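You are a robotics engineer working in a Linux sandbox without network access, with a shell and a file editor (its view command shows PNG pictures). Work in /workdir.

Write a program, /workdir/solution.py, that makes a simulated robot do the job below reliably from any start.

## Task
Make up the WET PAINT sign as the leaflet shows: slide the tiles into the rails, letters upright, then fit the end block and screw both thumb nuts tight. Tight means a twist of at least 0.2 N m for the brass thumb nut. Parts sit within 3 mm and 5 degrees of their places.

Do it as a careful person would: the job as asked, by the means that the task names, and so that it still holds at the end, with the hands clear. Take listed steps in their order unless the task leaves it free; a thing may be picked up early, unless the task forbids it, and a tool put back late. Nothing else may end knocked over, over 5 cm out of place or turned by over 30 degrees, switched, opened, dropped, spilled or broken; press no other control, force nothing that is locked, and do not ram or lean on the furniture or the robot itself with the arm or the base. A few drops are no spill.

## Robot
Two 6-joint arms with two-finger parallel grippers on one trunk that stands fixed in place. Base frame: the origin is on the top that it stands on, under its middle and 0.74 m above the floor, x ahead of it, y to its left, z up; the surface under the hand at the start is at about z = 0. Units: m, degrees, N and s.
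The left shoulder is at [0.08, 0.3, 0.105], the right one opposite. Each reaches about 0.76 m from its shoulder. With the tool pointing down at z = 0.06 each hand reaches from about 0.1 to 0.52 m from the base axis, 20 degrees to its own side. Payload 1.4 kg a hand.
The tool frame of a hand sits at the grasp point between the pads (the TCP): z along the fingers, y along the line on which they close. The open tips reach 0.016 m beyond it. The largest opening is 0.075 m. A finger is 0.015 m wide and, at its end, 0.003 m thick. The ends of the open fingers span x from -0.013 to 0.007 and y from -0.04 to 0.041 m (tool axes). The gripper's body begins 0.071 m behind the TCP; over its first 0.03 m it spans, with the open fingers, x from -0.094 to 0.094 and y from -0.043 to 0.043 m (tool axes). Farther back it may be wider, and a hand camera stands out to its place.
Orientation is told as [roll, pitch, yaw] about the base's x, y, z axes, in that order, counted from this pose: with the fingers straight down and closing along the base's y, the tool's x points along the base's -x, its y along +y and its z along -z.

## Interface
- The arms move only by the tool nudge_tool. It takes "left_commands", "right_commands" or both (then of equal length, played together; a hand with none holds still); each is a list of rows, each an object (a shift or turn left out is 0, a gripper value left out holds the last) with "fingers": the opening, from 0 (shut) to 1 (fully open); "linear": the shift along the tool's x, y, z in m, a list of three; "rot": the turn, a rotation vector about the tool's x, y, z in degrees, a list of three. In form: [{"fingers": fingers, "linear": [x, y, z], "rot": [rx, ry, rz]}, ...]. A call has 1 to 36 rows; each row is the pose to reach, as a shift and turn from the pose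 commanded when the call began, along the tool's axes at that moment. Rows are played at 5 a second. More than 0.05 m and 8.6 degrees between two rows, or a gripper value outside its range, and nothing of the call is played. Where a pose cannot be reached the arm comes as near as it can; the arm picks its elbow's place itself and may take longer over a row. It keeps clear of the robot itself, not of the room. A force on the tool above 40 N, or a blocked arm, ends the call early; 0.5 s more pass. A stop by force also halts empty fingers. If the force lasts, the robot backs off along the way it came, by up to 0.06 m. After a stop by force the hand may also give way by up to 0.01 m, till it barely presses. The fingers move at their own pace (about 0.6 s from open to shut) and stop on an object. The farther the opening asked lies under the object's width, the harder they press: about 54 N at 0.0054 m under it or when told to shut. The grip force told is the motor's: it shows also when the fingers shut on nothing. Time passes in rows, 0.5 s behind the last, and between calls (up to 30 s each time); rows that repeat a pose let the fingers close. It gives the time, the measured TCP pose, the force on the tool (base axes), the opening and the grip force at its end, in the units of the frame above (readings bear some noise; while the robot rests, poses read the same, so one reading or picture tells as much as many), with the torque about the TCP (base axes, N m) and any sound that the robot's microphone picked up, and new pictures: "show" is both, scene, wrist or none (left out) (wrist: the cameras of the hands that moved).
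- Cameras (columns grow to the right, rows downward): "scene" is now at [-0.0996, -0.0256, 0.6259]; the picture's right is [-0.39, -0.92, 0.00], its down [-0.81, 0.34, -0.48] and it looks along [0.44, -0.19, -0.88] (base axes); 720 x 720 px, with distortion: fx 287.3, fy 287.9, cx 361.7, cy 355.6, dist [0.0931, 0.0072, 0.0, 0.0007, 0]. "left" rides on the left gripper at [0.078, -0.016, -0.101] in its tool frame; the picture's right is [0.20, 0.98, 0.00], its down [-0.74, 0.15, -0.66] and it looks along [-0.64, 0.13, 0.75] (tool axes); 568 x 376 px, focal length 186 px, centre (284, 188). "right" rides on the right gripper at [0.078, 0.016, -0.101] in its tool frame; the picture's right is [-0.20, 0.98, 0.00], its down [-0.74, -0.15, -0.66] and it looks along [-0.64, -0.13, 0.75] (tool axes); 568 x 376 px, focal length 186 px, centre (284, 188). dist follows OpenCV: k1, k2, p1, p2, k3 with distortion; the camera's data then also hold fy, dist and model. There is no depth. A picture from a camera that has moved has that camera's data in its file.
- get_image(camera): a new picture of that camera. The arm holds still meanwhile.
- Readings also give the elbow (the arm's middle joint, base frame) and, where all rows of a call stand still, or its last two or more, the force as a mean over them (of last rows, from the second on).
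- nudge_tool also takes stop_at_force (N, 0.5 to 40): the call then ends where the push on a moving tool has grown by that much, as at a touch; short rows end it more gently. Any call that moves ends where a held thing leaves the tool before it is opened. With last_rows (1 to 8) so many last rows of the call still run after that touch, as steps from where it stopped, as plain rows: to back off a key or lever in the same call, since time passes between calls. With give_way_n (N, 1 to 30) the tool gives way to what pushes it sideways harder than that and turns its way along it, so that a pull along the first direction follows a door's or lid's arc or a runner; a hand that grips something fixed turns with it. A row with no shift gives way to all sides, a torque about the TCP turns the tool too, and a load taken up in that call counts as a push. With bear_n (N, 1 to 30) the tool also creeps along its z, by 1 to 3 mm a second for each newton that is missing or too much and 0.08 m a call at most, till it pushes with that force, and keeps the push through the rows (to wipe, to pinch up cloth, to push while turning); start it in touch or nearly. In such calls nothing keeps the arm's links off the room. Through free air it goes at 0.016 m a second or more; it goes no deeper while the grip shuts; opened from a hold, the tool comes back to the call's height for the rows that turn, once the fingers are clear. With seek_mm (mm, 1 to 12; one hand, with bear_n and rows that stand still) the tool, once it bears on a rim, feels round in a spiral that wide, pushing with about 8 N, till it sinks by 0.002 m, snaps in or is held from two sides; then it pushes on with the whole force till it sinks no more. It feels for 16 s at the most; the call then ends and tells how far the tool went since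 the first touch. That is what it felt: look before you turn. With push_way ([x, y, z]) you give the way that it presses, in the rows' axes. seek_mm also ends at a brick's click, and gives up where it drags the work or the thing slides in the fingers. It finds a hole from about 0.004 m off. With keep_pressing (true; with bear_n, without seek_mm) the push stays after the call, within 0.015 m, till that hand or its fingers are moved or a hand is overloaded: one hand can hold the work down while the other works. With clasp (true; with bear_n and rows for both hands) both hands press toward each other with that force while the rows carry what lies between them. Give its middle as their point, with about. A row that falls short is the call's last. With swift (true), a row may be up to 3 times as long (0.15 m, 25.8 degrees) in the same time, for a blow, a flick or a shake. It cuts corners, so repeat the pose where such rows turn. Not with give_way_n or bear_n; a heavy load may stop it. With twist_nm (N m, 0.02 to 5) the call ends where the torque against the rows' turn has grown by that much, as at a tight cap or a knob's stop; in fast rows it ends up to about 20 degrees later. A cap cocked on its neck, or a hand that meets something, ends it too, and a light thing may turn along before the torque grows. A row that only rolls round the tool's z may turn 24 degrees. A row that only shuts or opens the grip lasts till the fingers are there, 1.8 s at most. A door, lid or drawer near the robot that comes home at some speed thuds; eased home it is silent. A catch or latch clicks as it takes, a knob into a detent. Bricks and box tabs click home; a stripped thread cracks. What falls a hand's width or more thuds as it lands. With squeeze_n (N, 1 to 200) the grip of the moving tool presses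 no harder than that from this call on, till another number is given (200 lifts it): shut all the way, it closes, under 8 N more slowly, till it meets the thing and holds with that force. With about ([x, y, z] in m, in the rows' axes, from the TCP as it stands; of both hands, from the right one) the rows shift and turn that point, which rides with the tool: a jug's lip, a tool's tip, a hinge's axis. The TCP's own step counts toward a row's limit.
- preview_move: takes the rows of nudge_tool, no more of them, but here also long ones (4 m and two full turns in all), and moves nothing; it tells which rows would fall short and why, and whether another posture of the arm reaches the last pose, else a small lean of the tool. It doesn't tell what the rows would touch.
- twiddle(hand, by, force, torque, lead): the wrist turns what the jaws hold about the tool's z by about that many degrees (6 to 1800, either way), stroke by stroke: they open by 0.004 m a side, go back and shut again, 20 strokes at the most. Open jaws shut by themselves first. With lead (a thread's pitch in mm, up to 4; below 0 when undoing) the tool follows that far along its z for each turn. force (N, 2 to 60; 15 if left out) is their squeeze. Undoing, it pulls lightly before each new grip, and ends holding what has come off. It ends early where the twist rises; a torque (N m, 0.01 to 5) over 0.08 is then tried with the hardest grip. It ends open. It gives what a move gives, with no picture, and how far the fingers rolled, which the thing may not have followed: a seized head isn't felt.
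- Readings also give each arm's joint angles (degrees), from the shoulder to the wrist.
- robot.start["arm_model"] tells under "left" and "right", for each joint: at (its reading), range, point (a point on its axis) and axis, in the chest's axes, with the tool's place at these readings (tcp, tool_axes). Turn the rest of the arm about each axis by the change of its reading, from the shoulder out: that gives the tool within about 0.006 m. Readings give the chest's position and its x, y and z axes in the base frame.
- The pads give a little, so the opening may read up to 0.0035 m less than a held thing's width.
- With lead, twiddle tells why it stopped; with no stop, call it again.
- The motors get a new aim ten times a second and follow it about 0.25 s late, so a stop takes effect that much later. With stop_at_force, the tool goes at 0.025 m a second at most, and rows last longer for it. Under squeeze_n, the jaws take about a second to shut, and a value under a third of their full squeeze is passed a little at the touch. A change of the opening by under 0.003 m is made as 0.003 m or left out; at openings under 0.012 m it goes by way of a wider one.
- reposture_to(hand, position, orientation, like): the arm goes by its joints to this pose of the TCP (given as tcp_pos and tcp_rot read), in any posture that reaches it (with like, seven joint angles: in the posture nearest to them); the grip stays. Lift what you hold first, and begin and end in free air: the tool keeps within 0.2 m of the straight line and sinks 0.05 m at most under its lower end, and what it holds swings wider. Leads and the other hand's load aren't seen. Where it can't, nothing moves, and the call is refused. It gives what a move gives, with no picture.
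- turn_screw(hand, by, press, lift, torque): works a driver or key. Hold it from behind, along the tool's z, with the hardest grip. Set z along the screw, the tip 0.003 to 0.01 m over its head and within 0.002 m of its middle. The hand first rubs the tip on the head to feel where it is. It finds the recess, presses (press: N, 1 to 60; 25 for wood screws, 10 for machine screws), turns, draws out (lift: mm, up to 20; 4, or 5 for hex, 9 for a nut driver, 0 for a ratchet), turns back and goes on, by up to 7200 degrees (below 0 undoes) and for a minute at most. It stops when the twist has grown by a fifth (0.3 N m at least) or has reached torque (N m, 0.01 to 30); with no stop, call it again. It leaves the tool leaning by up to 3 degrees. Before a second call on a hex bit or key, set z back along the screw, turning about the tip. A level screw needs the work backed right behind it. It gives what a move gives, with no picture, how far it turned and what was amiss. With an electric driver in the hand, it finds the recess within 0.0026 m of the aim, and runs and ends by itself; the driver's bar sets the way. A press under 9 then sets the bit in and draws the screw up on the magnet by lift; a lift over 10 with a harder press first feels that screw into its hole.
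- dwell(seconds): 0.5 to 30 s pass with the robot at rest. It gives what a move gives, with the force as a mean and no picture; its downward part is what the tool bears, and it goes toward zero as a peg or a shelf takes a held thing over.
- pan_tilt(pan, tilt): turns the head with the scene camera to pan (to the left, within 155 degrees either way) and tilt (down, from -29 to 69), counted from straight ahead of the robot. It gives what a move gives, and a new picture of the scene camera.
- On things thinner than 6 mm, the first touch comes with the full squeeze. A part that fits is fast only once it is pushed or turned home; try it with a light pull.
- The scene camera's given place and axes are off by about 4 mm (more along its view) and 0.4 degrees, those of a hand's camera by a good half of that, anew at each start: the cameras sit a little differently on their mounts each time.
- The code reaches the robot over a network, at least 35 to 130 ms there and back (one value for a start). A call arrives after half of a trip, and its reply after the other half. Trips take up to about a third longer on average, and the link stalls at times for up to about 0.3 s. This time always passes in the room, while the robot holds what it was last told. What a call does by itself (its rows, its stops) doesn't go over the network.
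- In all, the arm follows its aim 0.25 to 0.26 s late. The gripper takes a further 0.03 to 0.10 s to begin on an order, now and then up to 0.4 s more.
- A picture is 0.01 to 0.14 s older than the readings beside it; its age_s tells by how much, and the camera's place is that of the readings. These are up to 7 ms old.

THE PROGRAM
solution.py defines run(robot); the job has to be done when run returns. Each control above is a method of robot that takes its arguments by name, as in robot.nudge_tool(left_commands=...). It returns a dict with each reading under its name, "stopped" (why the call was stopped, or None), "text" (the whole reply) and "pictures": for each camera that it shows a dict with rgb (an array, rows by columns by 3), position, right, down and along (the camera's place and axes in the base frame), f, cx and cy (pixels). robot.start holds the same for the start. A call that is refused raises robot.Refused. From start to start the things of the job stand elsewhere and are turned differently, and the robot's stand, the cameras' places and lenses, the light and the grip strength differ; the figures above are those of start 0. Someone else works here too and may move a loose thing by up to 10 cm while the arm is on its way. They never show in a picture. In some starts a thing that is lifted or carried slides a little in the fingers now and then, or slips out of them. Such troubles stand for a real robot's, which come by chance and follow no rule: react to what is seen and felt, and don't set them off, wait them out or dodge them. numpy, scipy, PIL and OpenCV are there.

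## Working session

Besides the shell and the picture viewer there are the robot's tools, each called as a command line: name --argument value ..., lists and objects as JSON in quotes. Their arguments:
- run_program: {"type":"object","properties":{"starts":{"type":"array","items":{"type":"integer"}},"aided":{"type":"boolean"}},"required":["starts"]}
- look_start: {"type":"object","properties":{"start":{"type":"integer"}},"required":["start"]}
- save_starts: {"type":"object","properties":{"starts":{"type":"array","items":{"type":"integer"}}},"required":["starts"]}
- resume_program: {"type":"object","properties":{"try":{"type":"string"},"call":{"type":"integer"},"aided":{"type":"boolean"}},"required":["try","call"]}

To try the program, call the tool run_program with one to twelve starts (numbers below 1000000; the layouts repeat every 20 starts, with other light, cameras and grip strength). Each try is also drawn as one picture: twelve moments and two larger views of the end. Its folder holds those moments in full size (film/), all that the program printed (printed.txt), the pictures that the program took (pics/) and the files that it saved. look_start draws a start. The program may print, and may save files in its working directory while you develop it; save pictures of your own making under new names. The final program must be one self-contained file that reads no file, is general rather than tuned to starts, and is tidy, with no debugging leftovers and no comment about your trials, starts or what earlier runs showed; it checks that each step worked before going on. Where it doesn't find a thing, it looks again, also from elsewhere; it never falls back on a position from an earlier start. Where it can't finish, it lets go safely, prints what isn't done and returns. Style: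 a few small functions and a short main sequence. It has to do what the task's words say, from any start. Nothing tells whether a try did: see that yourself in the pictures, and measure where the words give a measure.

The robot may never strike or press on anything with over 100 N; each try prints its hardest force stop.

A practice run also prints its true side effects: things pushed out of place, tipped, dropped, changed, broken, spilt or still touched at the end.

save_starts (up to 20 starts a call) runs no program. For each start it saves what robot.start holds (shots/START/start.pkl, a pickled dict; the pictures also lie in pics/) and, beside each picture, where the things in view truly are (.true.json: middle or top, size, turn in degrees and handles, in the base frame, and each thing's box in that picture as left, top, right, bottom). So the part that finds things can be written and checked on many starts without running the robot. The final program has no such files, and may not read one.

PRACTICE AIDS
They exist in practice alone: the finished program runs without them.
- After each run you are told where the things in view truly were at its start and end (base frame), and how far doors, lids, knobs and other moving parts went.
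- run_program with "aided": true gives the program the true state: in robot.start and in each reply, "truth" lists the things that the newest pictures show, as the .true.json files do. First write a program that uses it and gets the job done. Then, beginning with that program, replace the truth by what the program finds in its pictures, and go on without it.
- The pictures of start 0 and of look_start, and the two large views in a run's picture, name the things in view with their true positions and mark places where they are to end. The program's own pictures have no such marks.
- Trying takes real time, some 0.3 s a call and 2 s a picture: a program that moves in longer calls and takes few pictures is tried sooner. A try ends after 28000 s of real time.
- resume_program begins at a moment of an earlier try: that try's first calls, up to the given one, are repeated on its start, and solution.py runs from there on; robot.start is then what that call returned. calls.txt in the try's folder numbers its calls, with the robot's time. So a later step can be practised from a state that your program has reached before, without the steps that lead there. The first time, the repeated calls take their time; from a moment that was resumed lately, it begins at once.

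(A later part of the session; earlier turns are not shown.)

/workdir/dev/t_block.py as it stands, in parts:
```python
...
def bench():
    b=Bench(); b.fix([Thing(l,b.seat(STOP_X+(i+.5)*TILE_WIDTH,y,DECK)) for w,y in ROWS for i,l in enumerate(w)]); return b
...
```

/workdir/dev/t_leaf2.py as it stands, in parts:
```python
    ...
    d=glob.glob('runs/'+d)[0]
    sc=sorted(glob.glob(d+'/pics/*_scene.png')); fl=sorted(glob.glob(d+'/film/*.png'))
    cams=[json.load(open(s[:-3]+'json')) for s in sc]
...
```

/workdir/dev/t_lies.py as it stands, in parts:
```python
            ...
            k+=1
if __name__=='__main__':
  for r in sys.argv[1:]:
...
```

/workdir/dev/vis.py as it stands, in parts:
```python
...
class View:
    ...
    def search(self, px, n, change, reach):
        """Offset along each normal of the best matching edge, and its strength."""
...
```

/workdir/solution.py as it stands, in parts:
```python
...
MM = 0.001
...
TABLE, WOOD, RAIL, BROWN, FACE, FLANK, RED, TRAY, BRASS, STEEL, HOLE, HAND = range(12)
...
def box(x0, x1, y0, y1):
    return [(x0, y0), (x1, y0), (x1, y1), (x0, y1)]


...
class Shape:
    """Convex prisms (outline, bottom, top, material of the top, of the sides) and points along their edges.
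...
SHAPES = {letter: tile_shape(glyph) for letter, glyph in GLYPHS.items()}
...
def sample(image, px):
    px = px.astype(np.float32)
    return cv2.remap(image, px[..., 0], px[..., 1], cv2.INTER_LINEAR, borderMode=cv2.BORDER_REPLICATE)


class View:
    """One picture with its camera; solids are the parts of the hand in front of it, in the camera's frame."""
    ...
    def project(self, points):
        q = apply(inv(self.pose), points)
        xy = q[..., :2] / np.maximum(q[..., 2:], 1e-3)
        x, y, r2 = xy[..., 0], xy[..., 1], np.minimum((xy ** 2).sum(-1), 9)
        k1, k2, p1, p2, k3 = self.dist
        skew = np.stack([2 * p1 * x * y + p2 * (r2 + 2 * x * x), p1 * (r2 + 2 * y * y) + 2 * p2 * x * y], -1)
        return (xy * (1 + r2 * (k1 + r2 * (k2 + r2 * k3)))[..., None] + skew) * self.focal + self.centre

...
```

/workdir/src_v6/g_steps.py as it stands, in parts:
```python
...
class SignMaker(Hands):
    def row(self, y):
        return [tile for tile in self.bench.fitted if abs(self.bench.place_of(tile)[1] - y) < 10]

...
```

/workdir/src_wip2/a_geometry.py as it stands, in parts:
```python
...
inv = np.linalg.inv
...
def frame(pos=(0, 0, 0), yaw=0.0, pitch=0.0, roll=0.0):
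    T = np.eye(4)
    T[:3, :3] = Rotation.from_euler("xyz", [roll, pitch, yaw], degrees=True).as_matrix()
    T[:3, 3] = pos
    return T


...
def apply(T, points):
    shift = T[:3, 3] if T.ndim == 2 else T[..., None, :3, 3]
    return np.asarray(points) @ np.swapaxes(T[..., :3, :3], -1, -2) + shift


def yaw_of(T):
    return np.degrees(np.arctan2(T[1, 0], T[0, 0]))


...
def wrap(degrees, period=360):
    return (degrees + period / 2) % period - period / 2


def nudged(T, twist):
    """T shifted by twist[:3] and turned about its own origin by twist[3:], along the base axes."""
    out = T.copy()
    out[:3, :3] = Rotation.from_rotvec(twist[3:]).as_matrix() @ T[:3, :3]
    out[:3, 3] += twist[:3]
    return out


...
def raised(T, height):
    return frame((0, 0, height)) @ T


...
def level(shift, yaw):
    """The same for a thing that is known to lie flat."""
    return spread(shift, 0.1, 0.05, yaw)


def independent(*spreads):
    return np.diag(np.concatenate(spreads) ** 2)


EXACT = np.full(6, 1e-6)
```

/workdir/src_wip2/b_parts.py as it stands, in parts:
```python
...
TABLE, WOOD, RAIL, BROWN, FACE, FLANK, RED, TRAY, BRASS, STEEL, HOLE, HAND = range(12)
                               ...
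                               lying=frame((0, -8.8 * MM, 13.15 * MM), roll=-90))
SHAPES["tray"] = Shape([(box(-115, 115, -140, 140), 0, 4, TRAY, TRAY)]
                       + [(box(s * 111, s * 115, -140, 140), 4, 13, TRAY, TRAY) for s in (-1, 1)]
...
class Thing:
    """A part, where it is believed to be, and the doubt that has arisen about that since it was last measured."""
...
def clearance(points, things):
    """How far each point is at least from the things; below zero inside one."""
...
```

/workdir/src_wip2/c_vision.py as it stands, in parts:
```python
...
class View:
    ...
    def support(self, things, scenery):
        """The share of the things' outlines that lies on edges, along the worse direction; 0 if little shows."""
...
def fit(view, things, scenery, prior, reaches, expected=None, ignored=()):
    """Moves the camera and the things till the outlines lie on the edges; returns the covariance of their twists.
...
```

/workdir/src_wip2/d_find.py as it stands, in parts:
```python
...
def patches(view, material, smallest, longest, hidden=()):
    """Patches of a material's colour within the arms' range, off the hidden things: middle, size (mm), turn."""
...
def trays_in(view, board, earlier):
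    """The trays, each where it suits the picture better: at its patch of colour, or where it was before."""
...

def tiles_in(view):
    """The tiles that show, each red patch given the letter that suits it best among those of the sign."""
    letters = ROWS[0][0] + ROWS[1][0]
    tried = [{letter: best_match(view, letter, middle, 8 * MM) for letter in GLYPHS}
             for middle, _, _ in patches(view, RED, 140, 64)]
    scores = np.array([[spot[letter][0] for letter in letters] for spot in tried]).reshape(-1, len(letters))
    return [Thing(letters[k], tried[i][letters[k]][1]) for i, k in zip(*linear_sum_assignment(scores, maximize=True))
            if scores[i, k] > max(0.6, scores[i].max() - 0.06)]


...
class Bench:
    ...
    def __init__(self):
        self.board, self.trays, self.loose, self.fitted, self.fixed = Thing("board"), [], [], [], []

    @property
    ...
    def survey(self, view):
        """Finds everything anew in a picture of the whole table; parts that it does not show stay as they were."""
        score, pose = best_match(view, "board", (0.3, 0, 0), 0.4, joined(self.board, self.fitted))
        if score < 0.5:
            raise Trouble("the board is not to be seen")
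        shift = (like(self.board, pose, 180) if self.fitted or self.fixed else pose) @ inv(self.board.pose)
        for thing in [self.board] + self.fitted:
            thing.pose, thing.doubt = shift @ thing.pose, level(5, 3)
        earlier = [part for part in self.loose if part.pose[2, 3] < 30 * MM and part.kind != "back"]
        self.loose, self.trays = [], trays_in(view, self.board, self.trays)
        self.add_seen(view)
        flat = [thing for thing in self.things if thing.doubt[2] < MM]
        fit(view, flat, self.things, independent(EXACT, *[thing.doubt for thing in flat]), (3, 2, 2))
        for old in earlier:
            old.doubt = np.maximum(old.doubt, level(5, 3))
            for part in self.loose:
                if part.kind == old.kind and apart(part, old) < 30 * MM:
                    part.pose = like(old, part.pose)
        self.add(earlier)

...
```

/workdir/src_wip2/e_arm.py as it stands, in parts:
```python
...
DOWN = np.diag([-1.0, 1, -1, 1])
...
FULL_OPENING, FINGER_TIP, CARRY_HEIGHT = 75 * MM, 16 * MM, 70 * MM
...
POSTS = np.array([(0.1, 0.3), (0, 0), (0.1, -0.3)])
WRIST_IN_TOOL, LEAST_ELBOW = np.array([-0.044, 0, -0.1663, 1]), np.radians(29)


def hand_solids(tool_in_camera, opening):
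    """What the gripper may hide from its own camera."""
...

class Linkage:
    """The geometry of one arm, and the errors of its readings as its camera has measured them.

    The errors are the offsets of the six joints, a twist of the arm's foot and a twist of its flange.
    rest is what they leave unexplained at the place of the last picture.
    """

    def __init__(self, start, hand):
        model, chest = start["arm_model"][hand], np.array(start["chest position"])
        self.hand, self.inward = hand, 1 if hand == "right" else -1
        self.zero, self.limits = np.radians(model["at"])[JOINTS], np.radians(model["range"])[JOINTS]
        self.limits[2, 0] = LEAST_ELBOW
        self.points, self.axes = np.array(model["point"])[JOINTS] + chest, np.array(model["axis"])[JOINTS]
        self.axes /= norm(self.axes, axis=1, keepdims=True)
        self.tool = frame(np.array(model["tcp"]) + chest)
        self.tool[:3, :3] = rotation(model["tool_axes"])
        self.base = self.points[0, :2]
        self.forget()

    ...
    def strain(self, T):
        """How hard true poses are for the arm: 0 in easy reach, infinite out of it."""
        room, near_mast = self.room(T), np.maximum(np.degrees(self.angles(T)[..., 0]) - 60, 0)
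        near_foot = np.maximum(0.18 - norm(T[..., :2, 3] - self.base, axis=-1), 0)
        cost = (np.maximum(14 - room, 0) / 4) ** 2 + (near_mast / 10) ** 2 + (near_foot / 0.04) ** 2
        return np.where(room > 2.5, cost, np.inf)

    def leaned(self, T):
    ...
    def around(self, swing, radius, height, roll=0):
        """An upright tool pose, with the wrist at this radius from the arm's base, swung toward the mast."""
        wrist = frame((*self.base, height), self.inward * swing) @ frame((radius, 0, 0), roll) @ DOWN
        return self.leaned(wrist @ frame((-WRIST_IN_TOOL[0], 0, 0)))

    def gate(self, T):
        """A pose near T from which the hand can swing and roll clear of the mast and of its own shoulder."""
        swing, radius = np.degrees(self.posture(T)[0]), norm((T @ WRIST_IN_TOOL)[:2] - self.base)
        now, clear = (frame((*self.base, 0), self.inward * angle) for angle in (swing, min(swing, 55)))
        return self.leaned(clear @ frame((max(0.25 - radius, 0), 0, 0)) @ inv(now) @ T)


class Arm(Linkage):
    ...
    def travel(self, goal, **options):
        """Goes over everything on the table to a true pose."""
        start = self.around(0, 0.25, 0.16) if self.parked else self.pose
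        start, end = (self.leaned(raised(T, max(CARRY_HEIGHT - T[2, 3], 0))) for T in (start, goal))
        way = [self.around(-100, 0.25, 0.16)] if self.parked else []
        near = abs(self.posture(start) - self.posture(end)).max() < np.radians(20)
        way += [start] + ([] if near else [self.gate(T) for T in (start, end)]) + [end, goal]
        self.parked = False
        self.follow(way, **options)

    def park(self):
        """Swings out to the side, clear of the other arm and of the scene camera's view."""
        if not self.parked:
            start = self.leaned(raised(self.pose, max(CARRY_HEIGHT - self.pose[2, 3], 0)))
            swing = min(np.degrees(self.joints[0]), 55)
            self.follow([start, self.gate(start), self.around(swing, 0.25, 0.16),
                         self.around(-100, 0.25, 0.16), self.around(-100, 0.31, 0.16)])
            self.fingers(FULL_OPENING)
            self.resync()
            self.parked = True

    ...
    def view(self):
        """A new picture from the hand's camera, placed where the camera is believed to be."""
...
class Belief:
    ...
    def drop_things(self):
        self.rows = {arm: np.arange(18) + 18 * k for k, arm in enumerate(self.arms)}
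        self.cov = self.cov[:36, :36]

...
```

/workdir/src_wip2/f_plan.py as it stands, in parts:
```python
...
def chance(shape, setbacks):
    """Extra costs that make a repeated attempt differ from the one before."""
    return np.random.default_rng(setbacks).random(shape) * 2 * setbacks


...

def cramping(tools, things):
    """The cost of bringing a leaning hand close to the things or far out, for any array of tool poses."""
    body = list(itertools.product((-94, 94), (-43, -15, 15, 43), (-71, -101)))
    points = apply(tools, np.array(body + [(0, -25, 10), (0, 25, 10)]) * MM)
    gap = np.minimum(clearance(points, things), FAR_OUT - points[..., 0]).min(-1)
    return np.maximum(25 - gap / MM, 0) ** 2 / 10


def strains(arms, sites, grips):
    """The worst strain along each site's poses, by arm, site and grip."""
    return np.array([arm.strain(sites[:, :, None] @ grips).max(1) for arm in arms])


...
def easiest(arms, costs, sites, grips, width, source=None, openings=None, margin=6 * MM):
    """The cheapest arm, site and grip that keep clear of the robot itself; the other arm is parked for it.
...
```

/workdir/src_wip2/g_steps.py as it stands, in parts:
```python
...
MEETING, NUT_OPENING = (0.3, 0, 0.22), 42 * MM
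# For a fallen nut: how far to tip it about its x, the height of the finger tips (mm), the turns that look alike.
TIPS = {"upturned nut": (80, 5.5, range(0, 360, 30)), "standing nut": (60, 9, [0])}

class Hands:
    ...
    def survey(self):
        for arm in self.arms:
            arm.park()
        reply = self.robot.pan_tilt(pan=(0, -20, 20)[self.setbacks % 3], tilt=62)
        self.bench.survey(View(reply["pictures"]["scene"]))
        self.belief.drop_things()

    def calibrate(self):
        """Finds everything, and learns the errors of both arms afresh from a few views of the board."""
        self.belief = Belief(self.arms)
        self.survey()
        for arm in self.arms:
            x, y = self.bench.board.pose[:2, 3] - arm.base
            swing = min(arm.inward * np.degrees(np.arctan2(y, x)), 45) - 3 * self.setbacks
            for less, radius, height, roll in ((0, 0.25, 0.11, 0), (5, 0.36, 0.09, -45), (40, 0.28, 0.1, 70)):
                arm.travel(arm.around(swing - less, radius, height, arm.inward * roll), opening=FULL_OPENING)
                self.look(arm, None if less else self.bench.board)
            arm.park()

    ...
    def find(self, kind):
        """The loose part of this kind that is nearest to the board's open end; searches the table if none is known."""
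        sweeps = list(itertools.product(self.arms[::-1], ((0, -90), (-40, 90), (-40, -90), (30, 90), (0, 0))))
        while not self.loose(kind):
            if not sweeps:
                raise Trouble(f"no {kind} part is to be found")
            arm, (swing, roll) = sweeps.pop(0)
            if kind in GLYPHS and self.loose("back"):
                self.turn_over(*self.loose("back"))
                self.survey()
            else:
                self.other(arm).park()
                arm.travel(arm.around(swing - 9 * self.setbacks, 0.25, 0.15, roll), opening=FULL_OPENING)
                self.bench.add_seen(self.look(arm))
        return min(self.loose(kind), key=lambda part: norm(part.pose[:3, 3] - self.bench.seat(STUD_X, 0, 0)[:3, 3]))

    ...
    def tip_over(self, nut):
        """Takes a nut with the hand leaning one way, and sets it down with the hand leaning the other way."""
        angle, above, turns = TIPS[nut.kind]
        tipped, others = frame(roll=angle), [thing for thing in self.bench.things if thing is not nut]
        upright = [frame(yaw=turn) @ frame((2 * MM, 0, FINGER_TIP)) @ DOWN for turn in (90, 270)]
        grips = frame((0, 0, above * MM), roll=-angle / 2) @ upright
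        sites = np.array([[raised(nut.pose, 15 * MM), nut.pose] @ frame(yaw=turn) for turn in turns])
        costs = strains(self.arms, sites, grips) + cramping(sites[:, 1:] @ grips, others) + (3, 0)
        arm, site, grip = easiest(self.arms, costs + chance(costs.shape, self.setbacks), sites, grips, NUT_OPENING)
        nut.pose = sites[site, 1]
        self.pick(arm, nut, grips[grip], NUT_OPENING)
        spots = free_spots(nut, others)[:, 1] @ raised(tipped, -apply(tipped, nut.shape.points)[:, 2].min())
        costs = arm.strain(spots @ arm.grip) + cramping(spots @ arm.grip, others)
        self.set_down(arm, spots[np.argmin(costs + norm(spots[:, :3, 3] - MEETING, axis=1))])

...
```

View /workdir/tmp/v.png

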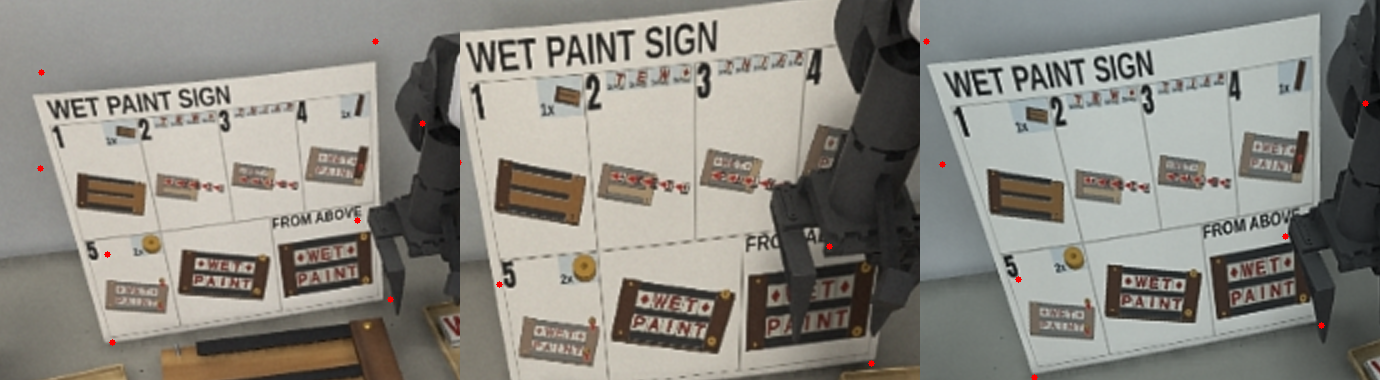

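```bash
cd /workdir && cat > dev/leaf_fit.py <<'E'
import sys,pickle,json,glob; sys.path.insert(0,'/workdir')
from solution import *
SHAPES['leaflet']=Shape([([box(0,193,-210,210),box(134,136,-210,210)],0,265,FACE,FACE)],8)
def load(png):
    c=json.load(open(png[:-3]+'json')); c['rgb']=cv2.imread(png)[:,:,::-1].copy(); return View(c)
def first_survey(d):
    return load(sorted(glob.glob(d+'/pics/*_scene.png'))[1])
if __name__=='__main__':
    runs={}
    for d in sorted(glob.glob('runs/04[1245]_*')): runs.setdefault(int(d.split('start')[1])%20,d)
    ims=[]
    for k in sorted(runs):
        v=first_survey(runs[k])
        g=np.dstack(np.meshgrid(np.arange(350,750,4),np.arange(400,-700,-4),[0]))*MM
        ims.append(np.rot90(sample(v.rgb,v.project(g))[::-1,:,::-1].astype(np.uint8),1)[:,::-1].copy()); cv2.putText(ims[-1],str(k),(2,12),0,.45,(0,255,255),1)
    cv2.imwrite('tmp/v.png',np.vstack([np.hstack(ims[k:k+4]) for k in range(0,20,4)]))
    pickle.dump(runs,open('tmp/leaf_runs.pkl','wb')); print(runs)
E
python3 dev/leaf_fit.py
```

```text
{1: 'runs/041_start301', 5: 'runs/041_start305', 9: 'runs/041_start309', 10: 'runs/041_start310', 12: 'runs/041_start312', 13: 'runs/041_start313', 15: 'runs/041_start315', 19: 'runs/041_start319', 0: 'runs/042_start300', 3: 'runs/042_start303', 4: 'runs/042_start304', 7: 'runs/042_start307', 8: 'runs/042_start308', 11: 'runs/042_start311', 2: 'runs/044_start302', 6: 'runs/044_start306', 14: 'runs/044_start314', 16: 'runs/044_start316', 17: 'runs/044_start317', 18: 'runs/044_start318'}
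```

View /workdir/tmp/v.png

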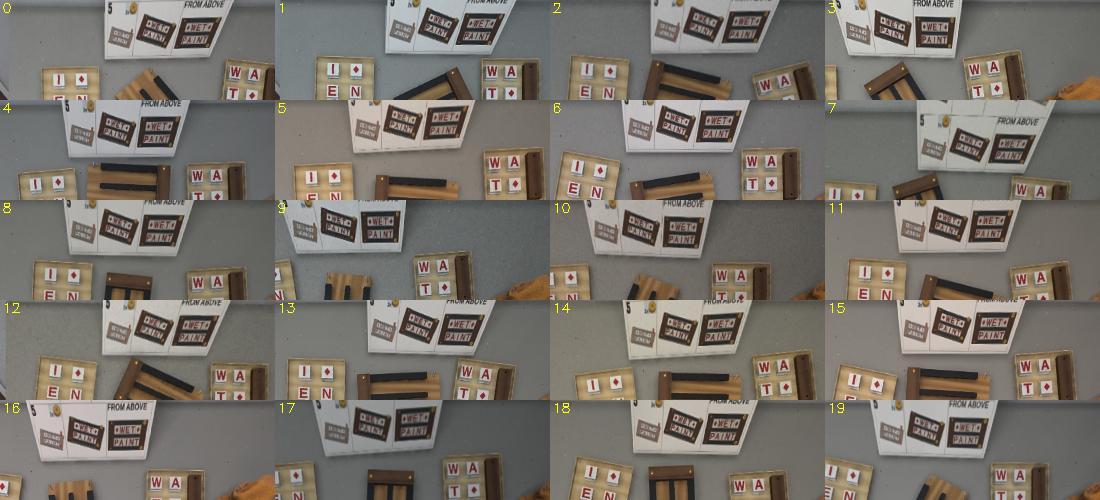

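```bash
cd /workdir && cat > dev/leaf2.py <<'E'
from leaf_fit import *
import time
SHAPES['print']=Shape([(box(0,297,-210,210),0,1,FACE,FACE),(box(22,85,-62,58),1,2,BROWN,BROWN),(box(22,95,-202,-78),1,2,BROWN,BROWN)])
def find_leaflet(v):
    c=[(m,s,t) for m,s,t in patches(v,FACE,4000,600) if max(s)>350]
    return c
runs=pickle.load(open('tmp/leaf_runs.pkl','rb'))
for k in sorted(runs):
    v=first_survey(runs[k]); print(k,[((m*1000).round().tolist(),np.round(s).tolist(),round(t)) for m,s,t in find_leaflet(v)])
E
cd dev && python3 -c "
import os; os.chdir('/workdir'); import sys; sys.path.insert(0,'dev'); exec(open('dev/leaf2.py').read())"
```

```text
0 [([135.0, -548.0, 0.0], [101.0, 375.0], 23), ([549.0, -241.0, 0.0], [98.0, 446.0], 0)]
1 [([154.0, -539.0, 0.0], [102.0, 375.0], 25), ([560.0, -264.0, 0.0], [448.0, 76.0], 90)]
2 [([144.0, -547.0, 0.0], [107.0, 376.0], 24), ([561.0, -225.0, 0.0], [74.0, 446.0], 0)]
3 [([139.0, -544.0, 0.0], [102.0, 381.0], 22), ([552.0, 99.0, 0.0], [450.0, 92.0], 90)]
4 [([132.0, -559.0, 0.0], [124.0, 385.0], 22), ([553.0, -89.0, 0.0], [446.0, 90.0], 90)]
5 [([562.0, -128.0, 0.0], [440.0, 72.0], 90)]
6 [([150.0, -540.0, 0.0], [104.0, 375.0], 23), ([564.0, -122.0, 0.0], [444.0, 68.0], 90)]
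7 [([140.0, -545.0, 0.0], [114.0, 378.0], 23), ([524.0, -210.0, 0.0], [484.0, 148.0], 90)]
8 [([138.0, -544.0, 0.0], [131.0, 375.0], 24), ([556.0, -97.0, 0.0], [450.0, 84.0], 90)]
9 [([152.0, -541.0, 0.0], [101.0, 373.0], 23), ([561.0, 114.0, 0.0], [440.0, 74.0], 90)]
10 [([157.0, -542.0, 0.0], [96.0, 363.0], 24), ([552.0, 10.0, 0.0], [448.0, 92.0], 90)]
11 [([153.0, -547.0, 0.0], [99.0, 380.0], 23), ([563.0, -111.0, 0.0], [442.0, 70.0], 90)]
12 [([131.0, -535.0, 0.0], [133.0, 362.0], 24), ([557.0, -230.0, 0.0], [444.0, 82.0], 90)]
13 [([146.0, -537.0, 0.0], [97.0, 360.0], 23), ([559.0, -194.0, 0.0], [444.0, 78.0], 90)]
14 [([150.0, -547.0, 0.0], [101.0, 374.0], 25), ([549.0, -130.0, 0.0], [448.0, 98.0], 90)]
15 [([144.0, -542.0, 0.0], [97.0, 368.0], 23), ([560.0, -124.0, 0.0], [444.0, 76.0], 90)]
16 [([153.0, -545.0, 0.0], [103.0, 377.0], 24), ([546.0, 32.0, 0.0], [452.0, 104.0], 90)]
17 [([156.0, -557.0, 0.0], [102.0, 388.0], 24), ([555.0, -9.0, 0.0], [450.0, 86.0], 90)]
18 [([154.0, -533.0, 0.0], [145.0, 363.0], 14), ([559.0, -152.0, 0.0], [440.0, 78.0], 90)]
19 [([143.0, -536.0, 0.0], [122.0, 362.0], 25), ([552.0, -28.0, 0.0], [444.0, 92.0], 90)]
```

```bash
cd /workdir && cat > dev/leaf2.py <<'E'
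import sys; sys.path.insert(0,'dev')
from leaf_fit import *
def leaflet_in(view):
    out=[]
    for middle,size,turn in patches(view,FACE,4000,600):
        if max(size)>410:
            pose=frame(middle,wrap(turn+90*(size[0]>size[1]),180))@frame((-min(size)/2*MM,0,0))
            t=Thing('leaflet',pose); p0=pose
            fit(view,[t],[t],independent(EXACT,level(10,3)),(10,6,3))
            out.append((t,p0,view.support([t],[t])))
    return out
if __name__=='__main__':
    R={}
    for d in sorted(glob.glob('runs/0[345]*_*')):
        if len(glob.glob(d+'/pics/*_scene.png'))<2 or d[5:8] in('051','052','053','054','055','056'): continue
        k=int(d.split('start')[1])%20; L=leaflet_in(first_survey(d))
        if len(L)!=1: print(d,len(L),[(t.pose[:2,3].round(3),round(s,2)) for t,_,s in L])
        else: t,p0,s=L[0]; R.setdefault(k,[]).append([*t.pose[:2,3]*1000,yaw_of(t.pose),*(t.pose[:2,3]-p0[:2,3])*1000,s*100])
    np.set_printoptions(precision=0,suppress=True)
    for k in sorted(R): a=np.array(R[k]); print(k,len(a),np.median(a,0),np.ptp(a[:,:3],axis=0),a[:,5].min().round())
    pickle.dump({k:np.median(R[k],0)[:3] for k in R},open('tmp/leaf_pose.pkl','wb'))
E
time python3 dev/leaf2.py
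```

```text
0 7 [ 531. -220.    1.   16.   13.   59.] [22. 18.  1.] 52.0
1 8 [ 534. -252.    0.   12.   13.   59.] [11.  8.  2.] 52.0
2 12 [ 535. -213.    1.   15.   12.   59.] [20. 10.  1.] 52.0
3 10 [522.  85.  -1.  16.  -6.  66.] [20. 17.  1.] 63.0
4 9 [529. -85.  -0.  11.   5.  66.] [21. 14.  1.] 62.0
5 7 [ 545. -122.    2.   19.    6.   63.] [18.  6.  2.] 60.0
6 5 [ 536. -122.    0.   12.    6.   72.] [9. 8. 1.] 67.0
7 7 [ 456. -204.   -1.   11.    6.   32.] [12. 13.  1.] 31.0
8 6 [522. -87.  -1.  12.   8.  70.] [10.  8.  2.] 68.0
9 11 [537. 112.   1.  14.  -8.  69.] [15. 15.  2.] 63.0
10 4 [527.  12.  -2.  19.   1.  69.] [7. 3. 1.] 61.0
11 6 [ 542. -107.   -0.   11.    6.   66.] [21. 10.  1.] 63.0
12 5 [ 537. -223.    0.   12.   13.   54.] [13.  9.  1.] 52.0
13 8 [ 536. -182.   -2.   15.   13.   69.] [17. 13.  2.] 62.0
14 4 [ 519. -124.    3.   21.    5.   64.] [5. 7. 0.] 64.0
15 4 [ 532. -119.    0.   12.    7.   66.] [ 7. 12.  1.] 64.0
16 6 [511.  31.   1.  14.  -5.  68.] [ 9. 11.  1.] 66.0
17 5 [523. -13.   5.  29.  -6.  78.] [13.  7.  2.] 54.0
18 6 [ 540. -142.   -1.   11.   10.   66.] [11. 10.  1.] 64.0
19 2 [525. -21.  -2.  15.   4.  73.] [7. 1. 0.] 69.0
real	0m15.280s
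user	0m14.626s
sys	0m1.137s
```

```bash
cd /workdir && cat > dev/leaf3.py <<'E'
import sys; sys.path.insert(0,'dev')
from leaf_fit import *
LP=pickle.load(open('tmp/leaf_pose.pkl','rb')); LP[7]=(457,-183,-1); LP[4]=(526,-82,0); LP[11]=(534,-107,0); LP[18]=(532,-146,-1)
G=lambda xs,ys,zs:np.array(list(itertools.product(xs,ys,zs)))*MM
PARTS={'body':G((-94,0,94),(-43,0,43),(-71,-101)),'up':G((-80,0,40),(-45,0,45),(-140,-200)),'cam':G((100,),(-40,40),(-90,-125)),'fing':G((-13,7),(-41,41),(16,-30))}
def paths(d):
    for n,k,t in pickle.load(open(d+'/calls.pkl','rb')):
        hand='left' if 'left_commands' in k else 'right'
        g=lambda key:json.loads(re.search(hand+'_'+key+r': (.*)',t).group(1))
        r=g('tcp_rot'); end=frame(g('tcp_pos'),r[2],r[1],r[0])@DOWN
        rows=[nudged(np.eye(4),np.r_[row['linear'],np.radians(row['rot'])]) for row in k[hand+'_commands']]
        yield n,hand,np.array([end@inv(rows[-1])@R for R in rows]),g('grip_width'),g('grip_force')
for pat in sys.argv[1:]:
  for d in sorted(glob.glob(f'runs/{pat}*'),key=lambda d:int(d.split('start')[1])%20):
    k=int(d.split('start')[1])%20; x,y,yaw=LP[k]; L=[Thing('leaflet',frame((x*MM,y*MM,0),yaw))]; bad=[]
    for n,hand,P,w,f in paths(d):
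        parts=dict(PARTS)
        if 0.046<w<0.05 and f>20: parts['block']=G((-88,88),(-24,24),(8,20))
        c={name:clearance(apply(P,p),L).min(1) for name,p in parts.items()}; name=min(c,key=lambda q:c[q].min()); i=c[name].argmin()
        bad.append((round(c[name].min()*1000),n,hand[0],name,'%d/%d'%(i+1,len(P)),(P[i,:3,3]*1000).round().astype(int).tolist()))
    bad.sort(); print(k,d[5:],'n<15:',sum(b[0]<15 for b in bad),*bad[:2])
E
python3 dev/leaf3.py 041 042 044 2>&1 | cut -c1-220 | sort -n
```

```text
0 042_start300 n<15: 1 (-5, 427, 'r', 'block', '14/27', [483, -377, 69]) (20, 272, 'r', 'fing', '17/31', [497, -363, 71])
1 041_start301 n<15: 1 (13, 484, 'r', 'block', '11/29', [456, -390, 68]) (25, 308, 'r', 'body', '10/27', [486, -386, 70])
1 042_start321 n<15: 0 (15, 463, 'r', 'block', '11/29', [455, -390, 70]) (24, 291, 'r', 'body', '10/28', [489, -385, 73])
2 044_start302 n<15: 0 (66, 518, 'r', 'block', '8/18', [403, -470, 69]) (76, 679, 'r', 'body', '14/36', [405, -299, 45])
3 042_start303 n<15: 0 (50, 73, 'r', 'fing', '4/27', [450, -189, 70]) (51, 60, 'r', 'fing', '11/14', [448, -171, 72])
3 044_start323 n<15: 0 (47, 71, 'r', 'fing', '4/27', [452, -186, 71]) (49, 60, 'r', 'fing', '11/14', [449, -170, 72])
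3 044_start343 n<15: 0 (50, 61, 'r', 'fing', '11/14', [448, -174, 71]) (51, 252, 'r', 'body', '5/15', [447, -222, 69])
4 042_start304 n<15: 2 (-15, 608, 'r', 'block', '15/26', [485, -230, 71]) (-15, 1026, 'l', 'body', '1/24', [477, 24, 46])
5 041_start305 n<15: 0 (60, 70, 'r', 'body', '3/12', [464, -437, 67]) (63, 56, 'r', 'body', '11/14', [465, -434, 70])
6 044_start306 n<15: 0 (26, 59, 'r', 'body', '1/3', [485, -399, 51]) (27, 61, 'r', 'body', '1/1', [483, -399, 35])
7 042_start307 n<15: 1 (-10, 362, 'r', 'body', '11/29', [429, -241, 69]) (17, 73, 'r', 'body', '1/1', [379, -373, 22])
8 042_start308 n<15: 0 (44, 40, 'l', 'body', '1/1', [425, 98, 25]) (44, 41, 'l', 'body', '1/1', [425, 98, 25])
9 041_start309 n<15: 0 (29, 373, 'l', 'body', '12/34', [482, 342, 72]) (39, 67, 'r', 'body', '3/3', [464, -186, 37])
10 041_start310 n<15: 0 (20, 790, 'r', 'block', '11/21', [440, -238, 70]) (46, 628, 'r', 'body', '8/18', [437, -233, 69])
10 042_start330 n<15: 1 (11, 469, 'r', 'block', '12/22', [447, -221, 70]) (49, 309, 'l', 'body', '10/27', [448, 218, 69])
11 042_start311 n<15: 0 (40, 175, 'l', 'body', '1/1', [442, 149, 22]) (40, 176, 'l', 'body', '1/1', [442, 150, 22])
12 041_start312 n<15: 0 (41, 61, 'r', 'body', '1/1', [443, -481, 25]) (42, 60, 'r', 'body', '1/1', [442, -481, 24])
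13 041_start313 n<15: 0 (24, 61, 'r', 'body', '1/1', [450, -357, 25]) (24, 62, 'r', 'body', '1/1', [451, -358, 24])
14 044_start314 n<15: 0 (34, 171, 'l', 'body', '1/1', [412, 143, 23]) (34, 172, 'l', 'body', '1/1', [411, 142, 23])
15 041_start315 n<15: 0 (16, 63, 'r', 'body', '1/1', [474, -394, 23]) (17, 62, 'r', 'body', '1/1', [474, -395, 23])
16 044_start316 n<15: 0 (26, 413, 'l', 'fing', '15/31', [465, 250, 73]) (44, 402, 'l', 'body', '11/20', [435, 292, 73])
17 044_start317 n<15: 0 (44, 93, 'r', 'body', '1/1', [452, -297, 23]) (44, 250, 'l', 'body', '7/24', [414, 213, 69])
18 044_start318 n<15: 0 (70, 41, 'l', 'body', '1/1', [431, 140, 22]) (70, 42, 'l', 'body', '1/1', [431, 140, 23])
19 041_start319 n<15: 0 (20, 409, 'r', 'block', '10/19', [432, -272, 68]) (34, 60, 'r', 'body', '1/1', [440, -300, 38])
```

```bash
cd /workdir && cat > dev/leaf4.py <<'E'
import sys; sys.path.insert(0,'dev')
from leaf_fit import *
ims=[]
for s,hand in ((7,'right'),(0,'left'),(3,'left'),(9,'right')):
    st=pickle.load(open(f'shots/{s}/start.pkl','rb')); v=View(st['pictures']['scene'])
    r=st[hand+'_tcp_rot']; T=frame(st[hand+'_tcp_pos'],r[2],r[1],r[0])@DOWN
    im=cv2.resize(v.rgb[:,:,::-1].astype(np.uint8),None,fx=2,fy=2,interpolation=cv2.INTER_CUBIC); im=np.clip(255*(im/255)**.6,0,255).astype(np.uint8)
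    for z in (-71,-101):
        px=v.project(apply(T,np.array([(x,y,z) for x,y in box(-94,94,-43,43)])*MM))*2+.5
        cv2.polylines(im,[px.astype(np.int32)],True,(0,0,255),1)
    for p,c in (((78,16*(1 if hand=='right' else -1),-101),(0,255,0)),((0,0,0),(255,0,0)),((-44,0,-166),(255,0,255))):
        q=(v.project(apply(T,np.array([p])*MM))[0]*2+.5).astype(int); cv2.circle(im,tuple(q.tolist()),3,c,-1)
    c=np.clip(px.mean(0).astype(int),165,1440-165); ims.append(im[c[1]-165:c[1]+165,c[0]-165:c[0]+165])
cv2.imwrite('tmp/v.png',np.hstack(ims))
E
python3 dev/leaf4.py
```

```text
(no output)
```

View /workdir/tmp/v.png

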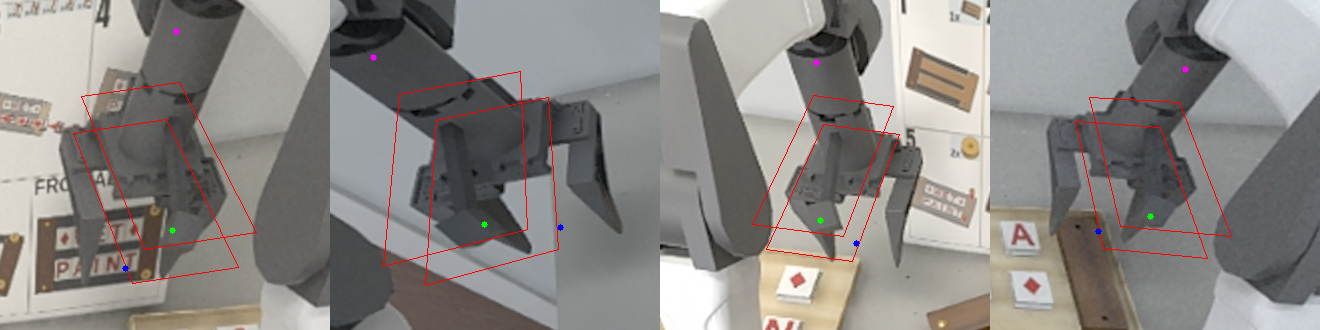

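```bash
cd /workdir && python3 - <<'E'
def sub(p,a,b,n=1):
    s=open(p).read(); assert s.count(a)==n,(p,a,s.count(a)); open(p,'w').write(s.replace(a,b))
sub('src/b_parts.py','''SHAPES["tray"] =''','''SHAPES["leaflet"] = Shape([([box(0, 193, -210, 210), box(134, 136, -210, 210)], 0, 265, FACE, FACE)], 8)
SHAPES["tray"] =''')
sub('src/d_find.py','''def tiles_in(view):''','''def leaflets_in(view):
    """The stand of the leaflet; the front edge of its white patch is where it meets the table."""
    stands = [Thing("leaflet", frame(middle, wrap(turn, 90)) @ frame((-min(size) / 2 * MM, 0, 0)))
              for middle, size, turn in patches(view, FACE, 4000, 600) if max(size) > 410]
    for stand in stands:
        fit(view, [stand], [stand], independent(EXACT, level(10, 3)), (16, 10, 6, 3))
    return stands


def tiles_in(view):''')
sub('src/d_find.py','''        self.board, self.trays, self.loose, self.fitted, self.fixed = Thing("board"), [], [], [], []
''','''        self.board, self.trays, self.leaflets = Thing("board"), [], []
        self.loose, self.fitted, self.fixed = [], [], []
''')
sub('src/d_find.py','''        self.loose, self.trays = [], trays_in(view, self.board, self.trays)
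''','''        self.loose, self.trays = [], trays_in(view, self.board, self.trays)
        self.leaflets = leaflets_in(view) or self.leaflets
''')
sub('src/e_arm.py','''WRIST_IN_TOOL, LEAST_ELBOW = np.array([-0.044, 0, -0.1663, 1]), np.radians(29)
''','''WRIST_IN_TOOL, LEAST_ELBOW = np.array([-0.044, 0, -0.1663, 1]), np.radians(29)
HAND_OUTLINE = np.array([*itertools.product((-90, 0, 90), (-45, 45), [-71]), (0, -35, 12), (0, 35, 12)]) * MM
SWING_RADIUS = 0.25
''')
sub('src/e_arm.py','''        self.base = self.points[0, :2]
''','''        self.base, self.obstacles = self.points[0, :2], []
''')
sub('src/e_arm.py','''        return np.where(room > 2.5, cost, np.inf)
''','''        return np.where(room > 2.5, cost + cramping(T, self.obstacles), np.inf)
''')
sub('src/e_arm.py','''class Linkage:''','''def cramping(tools, things):
    """The cost of bringing the hand close to the things, for any array of tool poses."""
    gaps = [clearance(tools[..., :3, :] @ (*point, 1), things) for point in HAND_OUTLINE]
    return (np.maximum(22 - np.min(gaps, axis=0) / MM, 0) / 5) ** 2


class Linkage:''')
sub('src/e_arm.py','''        """A pose near T from which the hand can swing and roll clear of the mast and of its own shoulder."""''','''        """A pose near T from which the hand can swing and roll clear of mast, shoulder and leaflet."""''')
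sub('src/e_arm.py','frame((max(0.25 - radius, 0), 0, 0))','frame((SWING_RADIUS - radius, 0, 0))')
sub('src/e_arm.py','''        start = self.around(0, 0.25, 0.16) if self.parked else self.pose''','''        start = self.around(0, SWING_RADIUS, 0.16) if self.parked else self.pose''')
sub('src/e_arm.py','''[self.around(-100, 0.25, 0.16)] if''','''[self.around(-100, SWING_RADIUS, 0.16)] if''')
sub('src/e_arm.py','''self.around(swing, 0.25, 0.16),
                         self.around(-100, 0.25, 0.16),''','''self.around(swing, SWING_RADIUS, 0.16),
                         self.around(-100, SWING_RADIUS, 0.16),''')
s=open('src/f_plan.py').read(); a=s.index('def cramping'); b=s.index('def strains'); open('src/f_plan.py','w').write(s[:a]+s[b:])
sub('src/g_steps.py','''        self.belief.drop_things()
''','''        self.belief.drop_things()
        for arm in self.arms:
            arm.obstacles = self.bench.leaflets
''')
sub('src/g_steps.py','''                arm.travel(arm.around(swing - less, radius, height, arm.inward * roll), opening=FULL_OPENING)
''','''                posts = [arm.around(swing - less, radius - back, height, arm.inward * roll) for back in (0, 0.06)]
                arm.travel(min(posts, key=lambda T: cramping(T, arm.obstacles)), opening=FULL_OPENING)
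''')
sub('src/g_steps.py','swing - 9 * self.setbacks, 0.25, 0.15','swing - 9 * self.setbacks, SWING_RADIUS, 0.15')
sub('src/g_steps.py','''# For a fallen nut: how far to tip it about its x, the height of the finger tips (mm), the turns that look alike.
TIPS = {"upturned nut": (80, 5.5, range(0, 360, 30)), "standing nut": (60, 9, [0])}''','''# For a fallen nut: the lean of the hand about its x, the height of the finger tips (mm), the turns that look alike.
TIPS = {"upturned nut": (40, 5.5, range(0, 360, 30)), "standing nut": (30, 9, [0])}''')
sub('src/g_steps.py','''        angle, above, turns = TIPS[nut.kind]
        tipped, others = frame(roll=angle), [thing for thing in self.bench.things if thing is not nut]
        upright = [frame(yaw=turn) @ frame((2 * MM, 0, FINGER_TIP)) @ DOWN for turn in (90, 270)]
        grips = frame((0, 0, above * MM), roll=-angle / 2) @ upright
        sites = np.array([[raised(nut.pose, 15 * MM), nut.pose] @ frame(yaw=turn) for turn in turns])
        costs = strains(self.arms, sites, grips) + cramping(sites[:, 1:] @ grips, others) + (3, 0)
        arm, site, grip = easiest(self.arms, costs + chance(costs.shape, self.setbacks), sites, grips, NUT_OPENING)
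        nut.pose = sites[site, 1]
''','''        lean, above, turns = TIPS[nut.kind]
        others, choices = [t for t in self.bench.things if t is not nut], [*itertools.product((0, 15, 30), (90, 270))]
        grips = np.array([frame((0, 0, above * MM), roll=less - lean) @ frame(yaw=turn) for less, turn in choices])
        grips = grips @ frame((2 * MM, 0, FINGER_TIP)) @ DOWN
        sites = np.array([[raised(nut.pose, 15 * MM), nut.pose] @ frame(yaw=turn) for turn in turns])
        costs = strains(self.arms, sites, grips) + cramping(sites[:, 1:] @ grips, others)
        costs += chance(costs.shape, self.setbacks) + [less + 3 * (turn == 90) for less, turn in choices]
        arm, site, grip = easiest(self.arms, costs, sites, grips, NUT_OPENING)
        nut.pose, tipped = sites[site, 1], frame(roll=2 * lean - choices[grip][0])
''')
E
grep -n "FAR_OUT\|cramping\|0\.25" src/[a-g]_*.py | cut -c1-170; awk 'length>120{print FILENAME": "FNR}' src/[a-g]_*.py; cat dev/t_plan.py | head -60
```

```text
src/c_vision.py:60:        good = (stuff[0] == stuff[1]) & (stuff[2] == stuff[3]) & (stuff != HAND).all(0) & (sine > 0.25)
src/d_find.py:11:    coarse = cv2.resize(fine, None, fx=0.25, fy=0.25, interpolation=cv2.INTER_AREA)
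src/e_arm.py:8:SHOULDER_OUT, UPPER_ARM, FOREARM, WRIST_LINK, FOREARM_SET = 0.02, 0.264, 0.2523, 0.0741, np.radians(13.74)
src/e_arm.py:12:SWING_RADIUS = 0.25
src/e_arm.py:24:def cramping(tools, things):
src/e_arm.py:136:        return np.where(room > 2.5, cost + cramping(T, self.obstacles), np.inf)
src/e_arm.py:311:        fit(view, fingers, fingers, independent(spread(2.5, 3, 0.25, 0.25), EXACT), (10, 6, 4, 3, 2, 2))
src/e_arm.py:332:JITTER, DRIFT = spread(1.2, 1, 0.25, 0.25), spread(0.3, 0.05, 0.03, 0.15)
src/f_plan.py:6:RELAY_COST, ROBOT_FRONT, FAR_OUT = 8, 0.115, 0.43
src/f_plan.py:43:    spots = np.array([frame((x, y, 0), yaw) for x in np.arange(0.14, FAR_OUT, 0.02)
src/f_plan.py:44:                      for y in np.arange(-0.24, 0.25, 0.02) for yaw in range(0, 360, 30)])
src/g_steps.py:35:            for less, radius, height, roll in ((0, 0.25, 0.11, 0), (5, 0.36, 0.09, -45), (40, 0.28, 0.1, 70)):
src/g_steps.py:37:                arm.travel(min(posts, key=lambda T: cramping(T, arm.obstacles)), opening=FULL_OPENING)
src/g_steps.py:67:                and apart(thing, view) < 0.25 + thing.shape.size.max() / 2]
src/g_steps.py:183:        costs = strains(self.arms, sites, grips) + cramping(sites[:, 1:] @ grips, others)
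src/g_steps.py:189:        costs = arm.strain(spots @ arm.grip) + cramping(spots @ arm.grip, others)
import sys,pickle,glob,time,json
exec(''.join(open('/workdir/src/'+f).read() for f in ('a_geometry.py','b_parts.py','c_vision.py','d_find.py','e_arm.py','f_plan.py','g_steps.py')))
def kind(n): return 'board' if 'board' in n else 'tray' if 'tray' in n else 'block' if n=='end block' else 'nut' if 'nut' in n else ('*' if 'diamond' in n else n.split()[1].upper()) if 'tile' in n else None
Arm.can=lambda s,p,o,m:True; Arm.park=lambda s:None
for n in map(int,sys.argv[1:]):
    class R: Refused=KeyError; start=pickle.load(open(f'/workdir/shots/{n}/start.pkl','rb'))
    m=SignMaker(R); b=m.bench
    for x in json.load(open(glob.glob(f'/workdir/shots/{n}/pics/*scene.true.json')[0]))['things']:
        k=kind(x['name'])
        if k:
            t=Thing(k,frame((*x['centre'][:2],x['foot_top_z'][0]),x['yaw']))
            if k=='board': b.board=t
            else: (b.trays if k=='tray' else b.loose).append(t)
    out=[]; t0=time.time()
    for p in b.loose:
        if p.kind=='nut': places=np.array([round_stud(STUD_Y, STUD_TOP + 3, turn - STARTING_TURN) for turn in range(0, 360, 30)])
        elif p.kind=='block': places=np.array([on_board(*[(STUD_X, 0, z, turn) for z in (STUD_TOP, STUD_TOP + 5, DECK)]) for turn in (0, 180)])
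        else: places=on_board((APRON_X, ROW_Y, DECK + 15), (APRON_X, ROW_Y, DECK), (77, ROW_Y, DECK))[None]
        a,g,o,goal=plan_move(m.arms,b.things,p,b.board.pose@places,0)
        out.append('%s:%s%.0f/%.0f/%.0f%s'%(p.kind[:2],a.hand[0],yaw_of(g@DOWN),tilt_of(g@DOWN),o*1000,'' if np.ndim(goal)==0 else '>%d,%d'%tuple(goal[:2,3]*1000)))
    a,g,arc=m.plan_strokes(STUD_Y)
    print(n,' '.join(out),a.hand[0],np.ptp(arc),'%.0fs'%(time.time()-t0))
```

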